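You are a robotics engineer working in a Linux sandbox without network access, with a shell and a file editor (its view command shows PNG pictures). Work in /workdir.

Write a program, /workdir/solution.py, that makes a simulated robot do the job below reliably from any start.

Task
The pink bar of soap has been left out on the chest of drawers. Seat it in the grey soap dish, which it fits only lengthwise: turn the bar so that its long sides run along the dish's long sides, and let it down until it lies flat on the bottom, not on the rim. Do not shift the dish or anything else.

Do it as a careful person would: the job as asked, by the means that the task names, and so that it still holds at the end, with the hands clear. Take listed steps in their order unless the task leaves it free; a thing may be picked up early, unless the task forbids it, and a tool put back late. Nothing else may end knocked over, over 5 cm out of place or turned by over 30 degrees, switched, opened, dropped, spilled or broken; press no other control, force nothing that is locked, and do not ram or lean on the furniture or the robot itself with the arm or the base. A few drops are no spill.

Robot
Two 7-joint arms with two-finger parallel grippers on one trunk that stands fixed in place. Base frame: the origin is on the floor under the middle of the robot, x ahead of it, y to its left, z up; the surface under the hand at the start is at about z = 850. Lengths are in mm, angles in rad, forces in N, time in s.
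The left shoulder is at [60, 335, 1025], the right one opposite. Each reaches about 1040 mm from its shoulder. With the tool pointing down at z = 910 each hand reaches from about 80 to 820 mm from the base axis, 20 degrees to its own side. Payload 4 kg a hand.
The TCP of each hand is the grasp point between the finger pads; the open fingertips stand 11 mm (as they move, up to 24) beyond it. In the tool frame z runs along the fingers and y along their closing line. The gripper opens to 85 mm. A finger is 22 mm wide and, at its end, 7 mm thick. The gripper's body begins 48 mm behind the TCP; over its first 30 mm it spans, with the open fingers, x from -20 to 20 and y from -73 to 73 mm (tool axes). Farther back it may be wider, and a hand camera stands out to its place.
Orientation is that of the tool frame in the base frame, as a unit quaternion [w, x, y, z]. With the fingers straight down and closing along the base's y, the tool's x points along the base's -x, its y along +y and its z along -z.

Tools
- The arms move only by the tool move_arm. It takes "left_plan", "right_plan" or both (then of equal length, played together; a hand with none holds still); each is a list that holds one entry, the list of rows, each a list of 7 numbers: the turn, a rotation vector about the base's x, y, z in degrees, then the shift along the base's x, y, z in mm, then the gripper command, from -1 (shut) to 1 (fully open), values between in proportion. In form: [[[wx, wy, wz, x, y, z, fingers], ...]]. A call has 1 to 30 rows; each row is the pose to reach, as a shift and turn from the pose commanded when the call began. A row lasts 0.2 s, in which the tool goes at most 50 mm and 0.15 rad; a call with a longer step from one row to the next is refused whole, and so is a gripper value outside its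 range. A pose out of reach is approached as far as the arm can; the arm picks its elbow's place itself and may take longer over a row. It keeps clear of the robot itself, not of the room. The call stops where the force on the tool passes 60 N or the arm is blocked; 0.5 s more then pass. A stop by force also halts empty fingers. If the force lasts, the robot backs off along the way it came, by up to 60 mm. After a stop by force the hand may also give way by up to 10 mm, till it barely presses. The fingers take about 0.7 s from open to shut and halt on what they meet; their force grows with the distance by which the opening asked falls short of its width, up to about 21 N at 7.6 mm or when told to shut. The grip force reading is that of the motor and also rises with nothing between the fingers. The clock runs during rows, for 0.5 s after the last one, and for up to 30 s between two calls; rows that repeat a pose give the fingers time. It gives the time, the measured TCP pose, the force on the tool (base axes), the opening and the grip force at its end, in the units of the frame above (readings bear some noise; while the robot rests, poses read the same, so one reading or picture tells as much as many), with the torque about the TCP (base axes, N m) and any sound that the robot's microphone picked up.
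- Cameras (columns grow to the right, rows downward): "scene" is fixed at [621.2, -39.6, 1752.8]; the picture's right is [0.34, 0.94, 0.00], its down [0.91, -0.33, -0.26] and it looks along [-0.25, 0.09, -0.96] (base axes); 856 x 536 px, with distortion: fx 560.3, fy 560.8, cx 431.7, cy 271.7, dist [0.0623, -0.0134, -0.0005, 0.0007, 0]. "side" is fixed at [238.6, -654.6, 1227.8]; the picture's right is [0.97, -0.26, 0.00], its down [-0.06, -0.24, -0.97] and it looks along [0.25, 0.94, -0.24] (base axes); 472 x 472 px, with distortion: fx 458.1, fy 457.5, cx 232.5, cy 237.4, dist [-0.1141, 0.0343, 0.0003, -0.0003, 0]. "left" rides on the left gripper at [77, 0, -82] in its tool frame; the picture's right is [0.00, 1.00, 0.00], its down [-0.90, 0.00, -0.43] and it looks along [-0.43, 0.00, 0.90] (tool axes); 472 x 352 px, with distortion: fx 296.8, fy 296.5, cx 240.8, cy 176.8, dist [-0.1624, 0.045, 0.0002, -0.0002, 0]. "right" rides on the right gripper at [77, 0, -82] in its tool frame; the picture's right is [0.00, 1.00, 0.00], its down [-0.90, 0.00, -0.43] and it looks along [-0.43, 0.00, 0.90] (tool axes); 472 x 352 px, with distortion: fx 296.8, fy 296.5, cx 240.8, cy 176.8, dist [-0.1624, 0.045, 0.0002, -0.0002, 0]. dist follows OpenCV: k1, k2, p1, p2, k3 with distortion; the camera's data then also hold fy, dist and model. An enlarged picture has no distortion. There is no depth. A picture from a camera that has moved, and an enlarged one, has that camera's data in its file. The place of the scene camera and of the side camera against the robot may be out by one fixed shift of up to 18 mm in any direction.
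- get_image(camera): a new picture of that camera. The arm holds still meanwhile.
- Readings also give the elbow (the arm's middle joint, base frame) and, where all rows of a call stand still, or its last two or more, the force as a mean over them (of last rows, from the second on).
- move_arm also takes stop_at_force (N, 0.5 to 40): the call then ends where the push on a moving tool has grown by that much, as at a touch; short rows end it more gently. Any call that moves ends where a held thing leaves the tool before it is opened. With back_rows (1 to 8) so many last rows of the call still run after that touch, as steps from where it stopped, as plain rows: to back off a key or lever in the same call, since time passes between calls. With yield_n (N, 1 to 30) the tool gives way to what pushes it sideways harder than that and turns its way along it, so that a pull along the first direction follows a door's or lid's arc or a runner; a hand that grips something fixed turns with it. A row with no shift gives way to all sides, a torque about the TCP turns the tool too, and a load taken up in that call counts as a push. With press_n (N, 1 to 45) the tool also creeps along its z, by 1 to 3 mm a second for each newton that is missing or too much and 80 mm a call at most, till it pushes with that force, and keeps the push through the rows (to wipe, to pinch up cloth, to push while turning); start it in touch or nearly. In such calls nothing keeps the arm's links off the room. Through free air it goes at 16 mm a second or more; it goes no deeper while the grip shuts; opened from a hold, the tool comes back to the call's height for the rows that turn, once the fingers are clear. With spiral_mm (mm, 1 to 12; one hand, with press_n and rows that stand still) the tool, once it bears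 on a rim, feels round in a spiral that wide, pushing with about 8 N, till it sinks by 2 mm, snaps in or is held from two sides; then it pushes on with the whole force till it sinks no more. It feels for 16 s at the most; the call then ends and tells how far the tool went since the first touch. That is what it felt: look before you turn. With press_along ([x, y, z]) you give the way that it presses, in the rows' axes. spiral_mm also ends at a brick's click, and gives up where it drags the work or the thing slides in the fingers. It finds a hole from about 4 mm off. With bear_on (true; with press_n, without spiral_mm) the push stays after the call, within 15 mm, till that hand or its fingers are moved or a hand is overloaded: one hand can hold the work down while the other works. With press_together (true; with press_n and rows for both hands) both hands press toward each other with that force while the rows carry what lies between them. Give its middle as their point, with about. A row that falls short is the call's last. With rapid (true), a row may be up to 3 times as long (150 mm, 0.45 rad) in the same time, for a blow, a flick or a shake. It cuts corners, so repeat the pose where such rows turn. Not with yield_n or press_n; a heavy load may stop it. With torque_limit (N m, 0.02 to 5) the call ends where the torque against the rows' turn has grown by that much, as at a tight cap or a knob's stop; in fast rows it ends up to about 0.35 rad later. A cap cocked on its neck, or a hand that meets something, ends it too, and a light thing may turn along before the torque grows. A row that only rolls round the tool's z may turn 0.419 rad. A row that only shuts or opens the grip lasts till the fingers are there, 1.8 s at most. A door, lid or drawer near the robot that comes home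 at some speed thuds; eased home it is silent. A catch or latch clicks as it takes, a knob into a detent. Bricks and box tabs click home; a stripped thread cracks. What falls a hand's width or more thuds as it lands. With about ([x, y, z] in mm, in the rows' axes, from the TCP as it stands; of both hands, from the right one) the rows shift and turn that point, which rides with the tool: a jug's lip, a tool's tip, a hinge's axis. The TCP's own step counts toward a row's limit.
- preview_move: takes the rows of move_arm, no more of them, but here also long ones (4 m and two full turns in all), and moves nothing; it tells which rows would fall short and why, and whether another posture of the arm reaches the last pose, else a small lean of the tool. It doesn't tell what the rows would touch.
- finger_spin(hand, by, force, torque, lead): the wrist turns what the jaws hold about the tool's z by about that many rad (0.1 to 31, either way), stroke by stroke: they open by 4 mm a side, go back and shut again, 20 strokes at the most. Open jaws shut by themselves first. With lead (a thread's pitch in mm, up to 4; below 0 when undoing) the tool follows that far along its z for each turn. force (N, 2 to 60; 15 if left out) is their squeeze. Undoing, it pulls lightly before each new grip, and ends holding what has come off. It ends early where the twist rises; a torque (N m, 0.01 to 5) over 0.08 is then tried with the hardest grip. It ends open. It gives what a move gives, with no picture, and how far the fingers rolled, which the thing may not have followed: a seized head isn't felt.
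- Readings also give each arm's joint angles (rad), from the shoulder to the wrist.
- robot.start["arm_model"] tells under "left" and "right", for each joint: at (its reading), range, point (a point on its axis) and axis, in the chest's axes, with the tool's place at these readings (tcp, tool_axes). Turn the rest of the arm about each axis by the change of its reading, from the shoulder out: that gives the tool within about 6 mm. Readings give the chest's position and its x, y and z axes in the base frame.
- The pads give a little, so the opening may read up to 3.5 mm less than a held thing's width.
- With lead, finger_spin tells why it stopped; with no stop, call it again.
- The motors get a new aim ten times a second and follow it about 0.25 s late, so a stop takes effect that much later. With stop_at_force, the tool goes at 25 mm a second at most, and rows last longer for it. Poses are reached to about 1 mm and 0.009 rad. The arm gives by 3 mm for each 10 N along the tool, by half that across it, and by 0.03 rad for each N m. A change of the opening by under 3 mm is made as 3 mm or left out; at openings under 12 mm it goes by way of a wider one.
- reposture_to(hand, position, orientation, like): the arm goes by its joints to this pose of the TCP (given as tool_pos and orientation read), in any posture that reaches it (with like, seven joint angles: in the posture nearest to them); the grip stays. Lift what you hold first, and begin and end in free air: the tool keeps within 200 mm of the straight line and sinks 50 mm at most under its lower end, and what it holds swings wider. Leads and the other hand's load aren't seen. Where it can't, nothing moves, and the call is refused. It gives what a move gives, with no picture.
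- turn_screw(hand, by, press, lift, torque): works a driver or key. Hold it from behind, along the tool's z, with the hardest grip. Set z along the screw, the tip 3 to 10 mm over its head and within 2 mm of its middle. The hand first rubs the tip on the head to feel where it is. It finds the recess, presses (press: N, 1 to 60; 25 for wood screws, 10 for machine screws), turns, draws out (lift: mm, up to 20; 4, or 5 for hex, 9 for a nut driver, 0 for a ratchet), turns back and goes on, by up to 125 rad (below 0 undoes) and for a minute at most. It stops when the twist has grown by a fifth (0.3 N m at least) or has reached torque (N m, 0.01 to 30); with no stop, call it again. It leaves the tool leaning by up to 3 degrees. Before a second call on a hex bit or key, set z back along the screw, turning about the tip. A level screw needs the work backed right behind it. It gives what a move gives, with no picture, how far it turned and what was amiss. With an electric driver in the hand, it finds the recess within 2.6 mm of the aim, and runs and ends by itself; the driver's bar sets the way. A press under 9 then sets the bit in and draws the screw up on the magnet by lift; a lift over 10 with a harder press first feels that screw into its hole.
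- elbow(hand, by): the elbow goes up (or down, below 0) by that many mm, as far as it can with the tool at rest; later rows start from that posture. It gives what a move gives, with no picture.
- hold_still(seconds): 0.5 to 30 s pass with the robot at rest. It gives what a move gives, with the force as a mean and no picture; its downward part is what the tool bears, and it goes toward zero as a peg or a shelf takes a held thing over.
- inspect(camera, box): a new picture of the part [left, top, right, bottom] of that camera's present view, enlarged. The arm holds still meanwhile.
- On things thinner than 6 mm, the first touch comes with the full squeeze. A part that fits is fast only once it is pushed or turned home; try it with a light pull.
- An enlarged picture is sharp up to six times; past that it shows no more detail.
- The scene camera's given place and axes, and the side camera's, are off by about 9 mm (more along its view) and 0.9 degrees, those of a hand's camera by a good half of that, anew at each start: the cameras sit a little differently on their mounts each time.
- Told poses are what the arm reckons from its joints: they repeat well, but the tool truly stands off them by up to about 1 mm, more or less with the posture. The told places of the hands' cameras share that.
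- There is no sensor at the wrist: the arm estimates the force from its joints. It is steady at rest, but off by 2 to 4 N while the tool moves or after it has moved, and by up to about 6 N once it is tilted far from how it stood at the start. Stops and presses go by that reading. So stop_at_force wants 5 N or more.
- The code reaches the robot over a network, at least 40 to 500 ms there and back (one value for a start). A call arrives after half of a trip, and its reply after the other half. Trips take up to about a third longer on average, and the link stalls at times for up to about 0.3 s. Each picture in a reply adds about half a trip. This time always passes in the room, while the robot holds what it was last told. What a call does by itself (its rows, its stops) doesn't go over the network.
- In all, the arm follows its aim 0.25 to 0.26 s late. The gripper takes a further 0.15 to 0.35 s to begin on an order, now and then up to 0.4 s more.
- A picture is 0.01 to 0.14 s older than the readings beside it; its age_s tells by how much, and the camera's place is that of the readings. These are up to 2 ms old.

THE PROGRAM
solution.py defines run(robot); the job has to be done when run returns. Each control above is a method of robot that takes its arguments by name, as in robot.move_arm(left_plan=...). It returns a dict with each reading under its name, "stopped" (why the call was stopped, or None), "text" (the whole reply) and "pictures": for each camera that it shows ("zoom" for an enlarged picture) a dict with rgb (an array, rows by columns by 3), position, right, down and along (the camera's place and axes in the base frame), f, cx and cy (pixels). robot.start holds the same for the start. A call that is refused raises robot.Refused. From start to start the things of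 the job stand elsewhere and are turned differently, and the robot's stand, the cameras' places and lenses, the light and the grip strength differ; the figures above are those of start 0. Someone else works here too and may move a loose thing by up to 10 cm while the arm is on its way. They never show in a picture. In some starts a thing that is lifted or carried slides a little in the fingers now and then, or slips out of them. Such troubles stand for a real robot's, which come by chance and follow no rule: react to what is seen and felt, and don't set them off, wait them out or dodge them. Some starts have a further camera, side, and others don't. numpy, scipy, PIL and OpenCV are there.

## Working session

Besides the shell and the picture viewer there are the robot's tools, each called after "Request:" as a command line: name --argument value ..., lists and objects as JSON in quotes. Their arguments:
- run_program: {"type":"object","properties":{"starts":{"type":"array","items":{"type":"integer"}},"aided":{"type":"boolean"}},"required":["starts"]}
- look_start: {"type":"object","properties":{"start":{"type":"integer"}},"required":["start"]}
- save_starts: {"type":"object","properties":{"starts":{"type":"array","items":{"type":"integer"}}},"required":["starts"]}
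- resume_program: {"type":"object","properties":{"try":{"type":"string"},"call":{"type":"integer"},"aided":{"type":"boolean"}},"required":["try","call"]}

Start 0 reads:
time: 0.0
left_tool_pos: [393.4, 237.9, 1137.1]
left_orientation: [0.0, 0.0, 1.0, 0.0]
left_ft_force: [0.0, 0.0, 0.0]
left_ft_torque: [0.0, 0.0, 0.0]
left_gripper_width: 85.1
left_grip_force: 0.1
left_joint angles: [0.063, 0.084, -0.225, 1.482, 0.019, 1.578, 2.854]
left_elbow: [93.9, 332.9, 1444.0]
right_tool_pos: [429.7, -163.7, 1092.7]
right_orientation: [0.0, 0.0, 1.0, 0.0]
right_ft_force: [0.0, 0.0, 0.0]
right_ft_torque: [0.0, 0.0, 0.0]
right_gripper_width: 85.1
right_grip_force: 0.0
right_joint angles: [-0.18, 0.323, -0.843, 1.433, 0.239, 1.492, 2.485]
right_elbow: [185.0, -359.8, 1425.2]
chest position: [-0.0, -0.0, 1024.8]
chest axes: [[1.0, 0.0, 0.0], [0.0, 1.0, 0.0], [0.0, 0.0, 1.0]]
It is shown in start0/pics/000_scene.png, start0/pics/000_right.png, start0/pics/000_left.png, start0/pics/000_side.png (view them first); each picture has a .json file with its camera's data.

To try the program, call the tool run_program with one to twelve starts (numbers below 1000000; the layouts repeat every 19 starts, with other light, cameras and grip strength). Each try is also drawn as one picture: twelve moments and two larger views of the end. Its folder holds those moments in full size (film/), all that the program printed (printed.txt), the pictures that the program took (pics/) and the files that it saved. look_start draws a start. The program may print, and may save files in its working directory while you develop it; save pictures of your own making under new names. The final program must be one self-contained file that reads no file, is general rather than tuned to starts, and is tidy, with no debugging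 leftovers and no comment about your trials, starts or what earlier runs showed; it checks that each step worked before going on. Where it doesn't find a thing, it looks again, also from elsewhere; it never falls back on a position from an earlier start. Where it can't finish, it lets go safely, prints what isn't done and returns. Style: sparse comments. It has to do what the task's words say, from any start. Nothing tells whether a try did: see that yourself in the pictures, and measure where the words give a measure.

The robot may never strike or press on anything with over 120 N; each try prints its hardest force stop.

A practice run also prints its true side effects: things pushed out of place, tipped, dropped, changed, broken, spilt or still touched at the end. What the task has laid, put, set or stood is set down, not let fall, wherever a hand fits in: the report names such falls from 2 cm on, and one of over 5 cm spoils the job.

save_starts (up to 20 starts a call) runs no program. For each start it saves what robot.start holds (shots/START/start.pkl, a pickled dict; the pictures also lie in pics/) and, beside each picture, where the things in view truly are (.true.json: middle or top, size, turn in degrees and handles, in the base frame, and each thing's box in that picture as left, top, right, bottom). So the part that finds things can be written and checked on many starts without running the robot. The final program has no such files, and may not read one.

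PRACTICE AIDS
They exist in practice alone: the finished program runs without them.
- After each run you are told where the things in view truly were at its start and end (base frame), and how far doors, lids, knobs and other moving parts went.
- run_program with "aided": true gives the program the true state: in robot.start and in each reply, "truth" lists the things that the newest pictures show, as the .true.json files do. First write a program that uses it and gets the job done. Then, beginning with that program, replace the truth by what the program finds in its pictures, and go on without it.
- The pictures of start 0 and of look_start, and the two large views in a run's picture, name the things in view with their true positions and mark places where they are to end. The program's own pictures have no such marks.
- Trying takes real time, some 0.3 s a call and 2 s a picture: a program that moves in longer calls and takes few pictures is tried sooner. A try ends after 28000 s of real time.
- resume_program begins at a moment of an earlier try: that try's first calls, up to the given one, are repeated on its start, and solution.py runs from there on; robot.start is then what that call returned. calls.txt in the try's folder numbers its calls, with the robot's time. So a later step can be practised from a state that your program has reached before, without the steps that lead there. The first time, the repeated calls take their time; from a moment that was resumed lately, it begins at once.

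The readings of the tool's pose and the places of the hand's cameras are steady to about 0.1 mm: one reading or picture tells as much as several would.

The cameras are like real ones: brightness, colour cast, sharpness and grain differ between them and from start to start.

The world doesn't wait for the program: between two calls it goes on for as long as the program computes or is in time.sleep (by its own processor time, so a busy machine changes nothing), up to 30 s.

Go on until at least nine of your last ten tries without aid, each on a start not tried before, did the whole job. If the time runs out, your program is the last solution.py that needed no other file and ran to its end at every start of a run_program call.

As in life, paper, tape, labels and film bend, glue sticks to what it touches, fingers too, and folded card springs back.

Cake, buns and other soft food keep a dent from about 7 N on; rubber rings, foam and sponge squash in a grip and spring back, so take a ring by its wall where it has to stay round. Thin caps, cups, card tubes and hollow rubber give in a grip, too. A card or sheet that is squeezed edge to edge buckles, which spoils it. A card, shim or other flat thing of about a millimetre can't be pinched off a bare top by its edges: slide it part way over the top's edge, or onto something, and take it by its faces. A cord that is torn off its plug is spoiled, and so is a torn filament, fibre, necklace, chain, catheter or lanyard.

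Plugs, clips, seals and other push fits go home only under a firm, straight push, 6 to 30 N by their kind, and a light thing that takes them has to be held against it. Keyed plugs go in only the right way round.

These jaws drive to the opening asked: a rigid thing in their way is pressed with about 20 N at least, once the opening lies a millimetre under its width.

```bash
cd /workdir; ls -laR . | head -50; for f in start0/pics/*.json; do echo $f; cat $f; echo; done; python3 -c "import cv2, scipy, numpy; print(cv2.__version__, scipy.__version__, numpy.__version__)"; nproc; free -g
```

```text
.:
total 16
drwxr-xr-x  4 agent agent 4096 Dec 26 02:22 .
drwxr-xr-x 22 root  root  4096 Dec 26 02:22 ..
drwxr-xr-x  2 agent agent 4096 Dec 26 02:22 pics
drwxr-xr-x  3 agent agent 4096 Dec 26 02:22 start0

./pics:
total 8
drwxr-xr-x 2 agent agent 4096 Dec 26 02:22 .
drwxr-xr-x 4 agent agent 4096 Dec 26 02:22 ..

./start0:
total 12
drwxr-xr-x 3 agent agent 4096 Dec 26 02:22 .
drwxr-xr-x 4 agent agent 4096 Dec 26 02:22 ..
drwxr-xr-x 2 agent agent 4096 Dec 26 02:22 pics

./start0/pics:
total 1448
drwxr-xr-x 2 agent agent   4096 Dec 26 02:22 .
drwxr-xr-x 3 agent agent   4096 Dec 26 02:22 ..
-rw-r--r-- 1 agent agent    269 Jan  1  1970 000_left.json
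-rw-r--r-- 1 agent agent 219732 Jan  1  1970 000_left.png
-rw-r--r-- 1 agent agent    271 Jan  1  1970 000_right.json
-rw-r--r-- 1 agent agent 195192 Jan  1  1970 000_right.png
-rw-r--r-- 1 agent agent    272 Jan  1  1970 000_scene.json
-rw-r--r-- 1 agent agent 703208 Jan  1  1970 000_scene.png
-rw-r--r-- 1 agent agent    276 Jan  1  1970 000_side.json
-rw-r--r-- 1 agent agent 333037 Jan  1  1970 000_side.png
start0/pics/000_left.json
{"position": [317.3, 237.1, 1219.4], "right": [0.0009, 1.0, 0.0014], "down": [0.903, -0.0014, 0.4298], "along": [0.4298, 0.0009, -0.903], "f": 296.8, "cx": 240.8, "cy": 176.8, "fy": 296.5, "dist": [-0.1624, 0.045, 0.0002, -0.0002, 0], "model": "radial", "age_s": 0.105}
start0/pics/000_right.json
{"position": [352.7, -164.0, 1173.3], "right": [0.0003, 1.0, 0.0018], "down": [0.9031, -0.001, 0.4294], "along": [0.4294, 0.0014, -0.9031], "f": 296.8, "cx": 240.8, "cy": 176.8, "fy": 296.5, "dist": [-0.1624, 0.045, 0.0002, -0.0002, 0], "model": "radial", "age_s": 0.111}
start0/pics/000_scene.json
{"position": [621.2, -39.6, 1752.8], "right": [0.3406, 0.9402, 0.0], "down": [0.9068, -0.3285, -0.2643], "along": [-0.2485, 0.09, -0.9644], "f": 560.3, "cx": 431.7, "cy": 271.7, "fy": 560.8, "dist": [0.0623, -0.0134, -0.0005, 0.0007, 0], "model": "radial", "age_s": 0.098}
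start0/pics/000_side.json
{"position": [238.6, -654.6, 1227.8], "right": [0.9663, -0.2573, 0.0], "down": [-0.0626, -0.2352, -0.9699], "along": [0.2496, 0.9373, -0.2434], "f": 458.1, "cx": 232.5, "cy": 237.4, "fy": 457.5, "dist": [-0.1141, 0.0343, 0.0003, -0.0003, 0], "model": "radial", "age_s": 0.125}
4.12.0 1.16.1 2.3.5
2
               total        used        free      shared  buff/cache   available
Mem:               3           0           3           0           0           3
Swap:              0           0           0
```

View /workdir/start0/pics/000_scene.png

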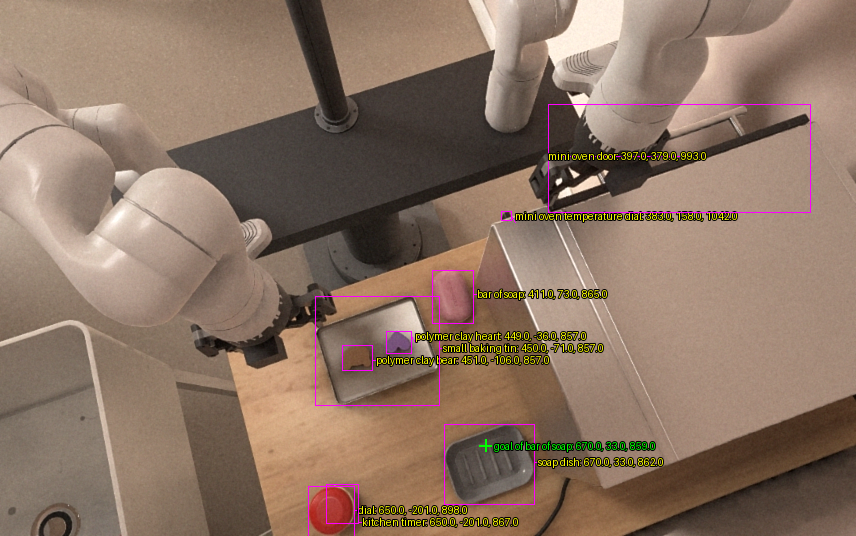

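View /workdir/start0/pics/000_right.png

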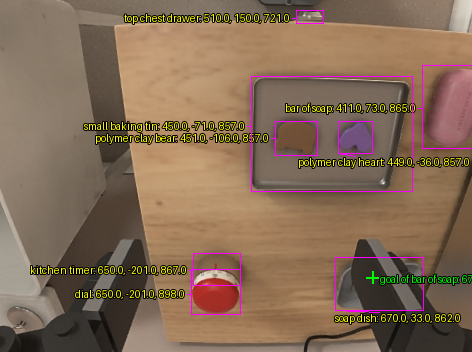

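View /workdir/start0/pics/000_left.png

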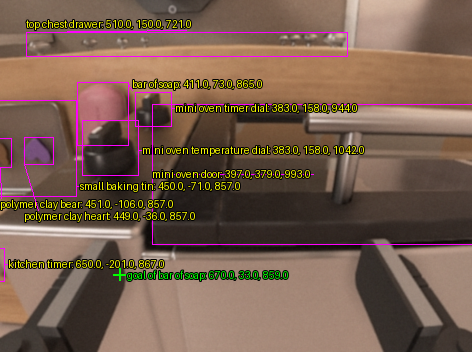

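View /workdir/start0/pics/000_side.png

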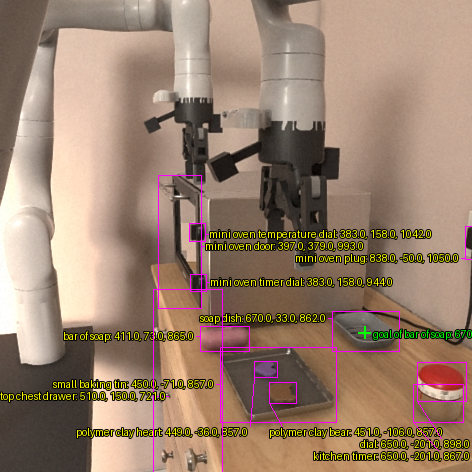

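Request:
save_starts --starts '[0,1,2,3,4,5,6,7,8,9,10,11,12,13,14,15,16,17,18]'

```text
shots/0: start.pkl, pics/000_scene.true.json, pics/000_right.true.json, pics/000_left.true.json, pics/000_side.true.json
shots/1: start.pkl, pics/000_scene.true.json, pics/000_right.true.json, pics/000_left.true.json, pics/000_side.true.json
shots/2: start.pkl, pics/000_scene.true.json, pics/000_right.true.json, pics/000_left.true.json, pics/000_side.true.json
shots/3: start.pkl, pics/000_scene.true.json, pics/000_right.true.json, pics/000_left.true.json, pics/000_side.true.json
shots/4: start.pkl, pics/000_scene.true.json, pics/000_right.true.json, pics/000_left.true.json, pics/000_side.true.json
shots/5: start.pkl, pics/000_scene.true.json, pics/000_right.true.json, pics/000_left.true.json, pics/000_side.true.json
shots/6: start.pkl, pics/000_scene.true.json, pics/000_right.true.json, pics/000_left.true.json, pics/000_side.true.json
shots/7: start.pkl, pics/000_scene.true.json, pics/000_right.true.json, pics/000_left.true.json, pics/000_side.true.json
shots/8: start.pkl, pics/000_scene.true.json, pics/000_right.true.json, pics/000_left.true.json, pics/000_side.true.json
shots/9: start.pkl, pics/000_scene.true.json, pics/000_right.true.json, pics/000_left.true.json, pics/000_side.true.json
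shots/10: start.pkl, pics/000_scene.true.json, pics/000_right.true.json, pics/000_left.true.json, pics/000_side.true.json
shots/11: start.pkl, pics/000_scene.true.json, pics/000_right.true.json, pics/000_left.true.json, pics/000_side.true.json
shots/12: start.pkl, pics/000_scene.true.json, pics/000_right.true.json, pics/000_left.true.json, pics/000_side.true.json
shots/13: start.pkl, pics/000_scene.true.json, pics/000_right.true.json, pics/000_left.true.json, pics/000_side.true.json
shots/14: start.pkl, pics/000_scene.true.json, pics/000_right.true.json, pics/000_left.true.json, pics/000_side.true.json
shots/15: start.pkl, pics/000_scene.true.json, pics/000_right.true.json, pics/000_left.true.json, pics/000_side.true.json
shots/16: start.pkl, pics/000_scene.true.json, pics/000_right.true.json, pics/000_left.true.json, pics/000_side.true.json
shots/17: start.pkl, pics/000_scene.true.json, pics/000_right.true.json, pics/000_left.true.json, pics/000_side.true.json
shots/18: start.pkl, pics/000_scene.true.json, pics/000_right.true.json, pics/000_left.true.json, pics/000_side.true.json
```

```bash
cd /workdir; ls shots/0 shots/0/pics; cat shots/0/pics/000_scene.true.json; echo; python3 -c "
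import pickle
d=pickle.load(open('shots/0/start.pkl','rb'))
for k,v in d.items():
    if k=='pictures':
        for c,p in v.items(): print(c,{a:(b if a!='rgb' else b.shape) for a,b in p.items()})
    else: print(k,repr(v))
"
```

```text
shots/0:
pics
start.pkl

shots/0/pics:
000_left.json
000_left.png
000_left.true.json
000_right.json
000_right.png
000_right.true.json
000_scene.json
000_scene.png
000_scene.true.json
000_side.json
000_side.png
000_side.true.json
{"time_s": 0.0, "things": [{"name": "bar of soap", "centre": [411.0, 73.0, 865.0], "size": [87.0, 57.0, 30.0], "yaw": -3.0, "tilt": 0, "foot_top_z": [850.0, 880.0], "box": [432, 270, 473, 323]}, {"name": "soap dish", "centre": [670.0, 33.0, 862.0], "size": [125.0, 90.0, 24.0], "yaw": -91.0, "tilt": 0, "foot_top_z": [850.0, 874.0], "box": [444, 424, 534, 504]}, {"name": "mini oven temperature dial", "centre": [383.0, 158.0, 1042.0], "handles": [[384.0, 158.0, 1042.0]], "moves": "turns", "axis": [1.0, 0.0, 0.0], "pivot": [393.0, 158.0, 1042.0], "now": -0.0, "shut_open": [0.0, 270.0], "box": [501, 211, 511, 220]}, {"name": "mini oven door", "centre": [397.0, 379.0, 993.0], "handles": [[353.0, 382.0, 1088.0]], "moves": "turns", "axis": [0.0, -1.0, 0.0], "pivot": [397.0, 340.0, 872.0], "now": -0.0, "shut_open": [0.0, 88.0], "box": [548, 104, 810, 212]}, {"name": "mini oven timer dial", "centre": [383.0, 158.0, 944.0], "handles": [[384.0, 158.0, 944.0]], "moves": "turns", "axis": [1.0, 0.0, 0.0], "pivot": [393.0, 158.0, 944.0], "now": 0.0, "shut_open": [0.0, 270.0]}, {"name": "polymer clay bear", "centre": [451.0, -106.0, 857.0], "size": [45.0, 37.0, 6.0], "yaw": -100.0, "tilt": 0, "foot_top_z": [854.0, 860.0], "box": [342, 345, 372, 370]}, {"name": "small baking tin", "centre": [450.0, -71.0, 857.0], "size": [170.0,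 130.0, 14.0], "yaw": 90.0, "tilt": 0, "foot_top_z": [850.0, 864.0], "box": [315, 296, 439, 405]}, {"name": "polymer clay heart", "centre": [449.0, -36.0, 857.0], "size": [40.0, 34.0, 6.0], "yaw": -100.0, "tilt": 0, "foot_top_z": [854.0, 860.0], "box": [386, 331, 411, 353]}, {"name": "dial", "centre": [650.0, -201.0, 898.0], "moves": "turns", "axis": [0.0, 0.0, -1.0], "pivot": [650.0, -201.0, 889.0], "now": 0.0, "shut_open": [0.0, 355.0], "box": [308, 486, 354, 536]}, {"name": "kitchen timer", "centre": [650.0, -201.0, 867.0], "size": [62.0, 62.0, 34.0], "yaw": -90.0, "tilt": 0, "foot_top_z": [850.0, 884.0], "box": [326, 484, 358, 523]}, {"name": "mini oven plug", "centre": [838.0, -50.0, 1050.0], "size": [36.0, 40.0, 43.0], "yaw": -90.0, "tilt": 90, "foot_top_z": [1030.0, 1070.0]}, {"name": "top chest drawer", "centre": [510.0, 150.0, 721.0], "handles": [[318.0, 377.0, 742.0], [318.0, -77.0, 742.0]], "moves": "slides", "axis": [-1.0, 0.0, 0.0], "now": 0.0, "shut_open": [0.0, 393.0]}]}
stopped None
text 'time: 0.0\nleft_tool_pos: [393.4, 237.9, 1137.1]\nleft_orientation: [0.0, 0.0, 1.0, 0.0]\nleft_ft_force: [0.0, 0.0, 0.0]\nleft_ft_torque: [0.0, 0.0, 0.0]\nleft_gripper_width: 85.1\nleft_grip_force: 0.1\nleft_joint angles: [0.063, 0.084, -0.225, 1.482, 0.019, 1.578, 2.854]\nleft_elbow: [93.9, 332.9, 1444.0]\nright_tool_pos: [429.7, -163.7, 1092.7]\nright_orientation: [0.0, 0.0, 1.0, 0.0]\nright_ft_force: [0.0, 0.0, 0.0]\nright_ft_torque: [0.0, 0.0, 0.0]\nright_gripper_width: 85.1\nright_grip_force: 0.0\nright_joint angles: [-0.18, 0.323, -0.843, 1.433, 0.239, 1.492, 2.485]\nright_elbow: [185.0, -359.8, 1425.2]\nchest position: [-0.0, -0.0, 1024.8]\nchest axes: [[1.0, 0.0, 0.0], [0.0, 1.0, 0.0], [0.0, 0.0, 1.0]]'
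time 0.0
left_tool_pos [393.4, 237.9, 1137.1]
left_orientation [0.0, 0.0, 1.0, 0.0]
left_ft_force [0.0, 0.0, 0.0]
left_ft_torque [0.0, 0.0, 0.0]
left_gripper_width 85.1
left_grip_force 0.1
left_joint angles [0.063, 0.084, -0.225, 1.482, 0.019, 1.578, 2.854]
left_elbow [93.9, 332.9, 1444.0]
right_tool_pos [429.7, -163.7, 1092.7]
right_orientation [0.0, 0.0, 1.0, 0.0]
right_ft_force [0.0, 0.0, 0.0]
right_ft_torque [0.0, 0.0, 0.0]
right_gripper_width 85.1
right_grip_force 0.0
right_joint angles [-0.18, 0.323, -0.843, 1.433, 0.239, 1.492, 2.485]
right_elbow [185.0, -359.8, 1425.2]
chest position [-0.0, -0.0, 1024.8]
chest axes [[1.0, 0.0, 0.0], [0.0, 1.0, 0.0], [0.0, 0.0, 1.0]]
scene {'position': array([ 621.2,  -39.6, 1752.8]), 'right': array([0.3406, 0.9402, 0.    ]), 'down': array([ 0.9068, -0.3285, -0.2643]), 'along': array([-0.2485,  0.09  , -0.9644]), 'f': 560.3, 'cx': 431.7, 'cy': 271.7, 'fy': 560.8, 'dist': array([ 0.0623, -0.0134, -0.0005,  0.0007,  0.    ]), 'model': 'radial', 'age_s': 0.098, 'rgb': (536, 856, 3)}
right {'position': array([ 352.7, -164. , 1173.3]), 'right': array([3.0e-04, 1.0e+00, 1.8e-03]), 'down': array([ 0.9031, -0.001 ,  0.4294]), 'along': array([ 0.4294,  0.0014, -0.9031]), 'f': 296.8, 'cx': 240.8, 'cy': 176.8, 'fy': 296.5, 'dist': array([-0.1624,  0.045 ,  0.0002, -0.0002,  0.    ]), 'model': 'radial', 'age_s': 0.111, 'rgb': (352, 472, 3)}
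left {'position': array([ 317.3,  237.1, 1219.4]), 'right': array([9.0e-04, 1.0e+00, 1.4e-03]), 'down': array([ 0.903 , -0.0014,  0.4298]), 'along': array([ 4.298e-01,  9.000e-04, -9.030e-01]), 'f': 296.8, 'cx': 240.8, 'cy': 176.8, 'fy': 296.5, 'dist': array([-0.1624,  0.045 ,  0.0002, -0.0002,  0.    ]), 'model': 'radial', 'age_s': 0.105, 'rgb': (352, 472, 3)}
side {'position': array([ 238.6, -654.6, 1227.8]), 'right': array([ 0.9663, -0.2573,  0.    ]), 'down': array([-0.0626, -0.2352, -0.9699]), 'along': array([ 0.2496,  0.9373, -0.2434]), 'f': 458.1, 'cx': 232.5, 'cy': 237.4, 'fy': 457.5, 'dist': array([-0.1141,  0.0343,  0.0003, -0.0003,  0.    ]), 'model': 'radial', 'age_s': 0.125, 'rgb': (472, 472, 3)}
arm_model {'left': {'at': [0.06248, 0.08325, -0.22602, 1.48213, 0.0185, 1.5783, 2.85414], 'range': [[-3.05433, 3.05433], [-2.19911, 2.19911], [-3.05433, 3.05433], [0.03491, 2.53073], [-3.05433, 3.05433], [-2.04204, 2.04204], [-3.05433, 3.05433]], 'point': [[60.0, 330.0, -128.4], [60.3, 335.4, 0.0], [78.2, 340.6, 209.7], [93.8, 333.4, 419.4], [291.9, 268.2, 421.1], [393.4, 238.0, 421.9], [393.4, 237.8, 254.5]], 'axis': [[0.0, 0.0, -1.0], [0.0625, 0.998, 0.0], [0.083, -0.0052, 0.9965], [0.2837, 0.9587, -0.0186], [0.9589, -0.2836, 0.0076], [0.2836, 0.9589, -0.0001], [0.0001, -0.0001, -1.0]], 'slides': [False, False, False, False, False, False, False], 'tcp': [393.4, 237.8, 112.4], 'tool_axes': [[-1.0, 0.0001, -0.0001], [0.0001, 1.0, -0.0001], [0.0001, -0.0001, -1.0]]}, 'right': {'at': [-0.17959, 0.32271, -0.84387, 1.43361, 0.23963, 1.49138, 2.48483], 'range': [[-3.05433, 3.05433], [-2.19911, 2.19911], [-3.05433, 3.05433], [0.03491, 2.53073], [-3.05433, 3.05433], [-2.04204, 2.04204], [-3.05433, 3.05433]], 'point': [[60.0, -330.0, -128.4], [59.0, -335.3, 0.0], [123.5, -353.5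, 199.5], [185.5, -360.4, 400.6], [346.3, -228.5, 385.6], [429.8, -163.8, 377.2], [429.7, -163.7, 209.7]], 'axis': [[0.0, 0.0, 1.0], [0.1786, 0.9839, 0.0], [-0.312, 0.0566, -0.9484], [-0.5786, 0.7805, 0.2369], [-0.7892, -0.609, 0.0791], [-0.6109, 0.7917, 0.0003], [0.0, -0.0003, 1.0]], 'slides': [False, False, False, False, False, False, False], 'tcp': [429.7, -163.6, 67.7], 'tool_axes': [[-1.0, -0.0004, 0.0], [-0.0004, 1.0, 0.0003], [0.0, 0.0003, -1.0]]}}
```

```bash
cd /workdir; mkdir -p dev; cat > dev/mont.py <<'E'
import pickle,cv2,numpy as np,sys
def mont(ims,cols,sz):
    ims=[cv2.resize(i,sz,interpolation=cv2.INTER_AREA) for i in ims]
    while len(ims)%cols: ims.append(np.zeros_like(ims[0]))
    return np.vstack([np.hstack(ims[i:i+cols]) for i in range(0,len(ims),cols)])
if __name__=='__main__':
  for g,rng in enumerate([range(0,6),range(6,12),range(12,19)]):
    ims=[]
    for s in rng:
        d=pickle.load(open(f'shots/{s}/start.pkl','rb'))
        im=np.ascontiguousarray(d['pictures']['scene']['rgb'][:,:,::-1])
        cv2.putText(im,str(s),(10,40),0,1.3,(0,255,0),3)
        ims.append(im)
    cv2.imwrite(f'dev/scene_{g}.png',mont(ims,2,(856,536)))
E
python3 dev/mont.py
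```

```text
(no output)
```

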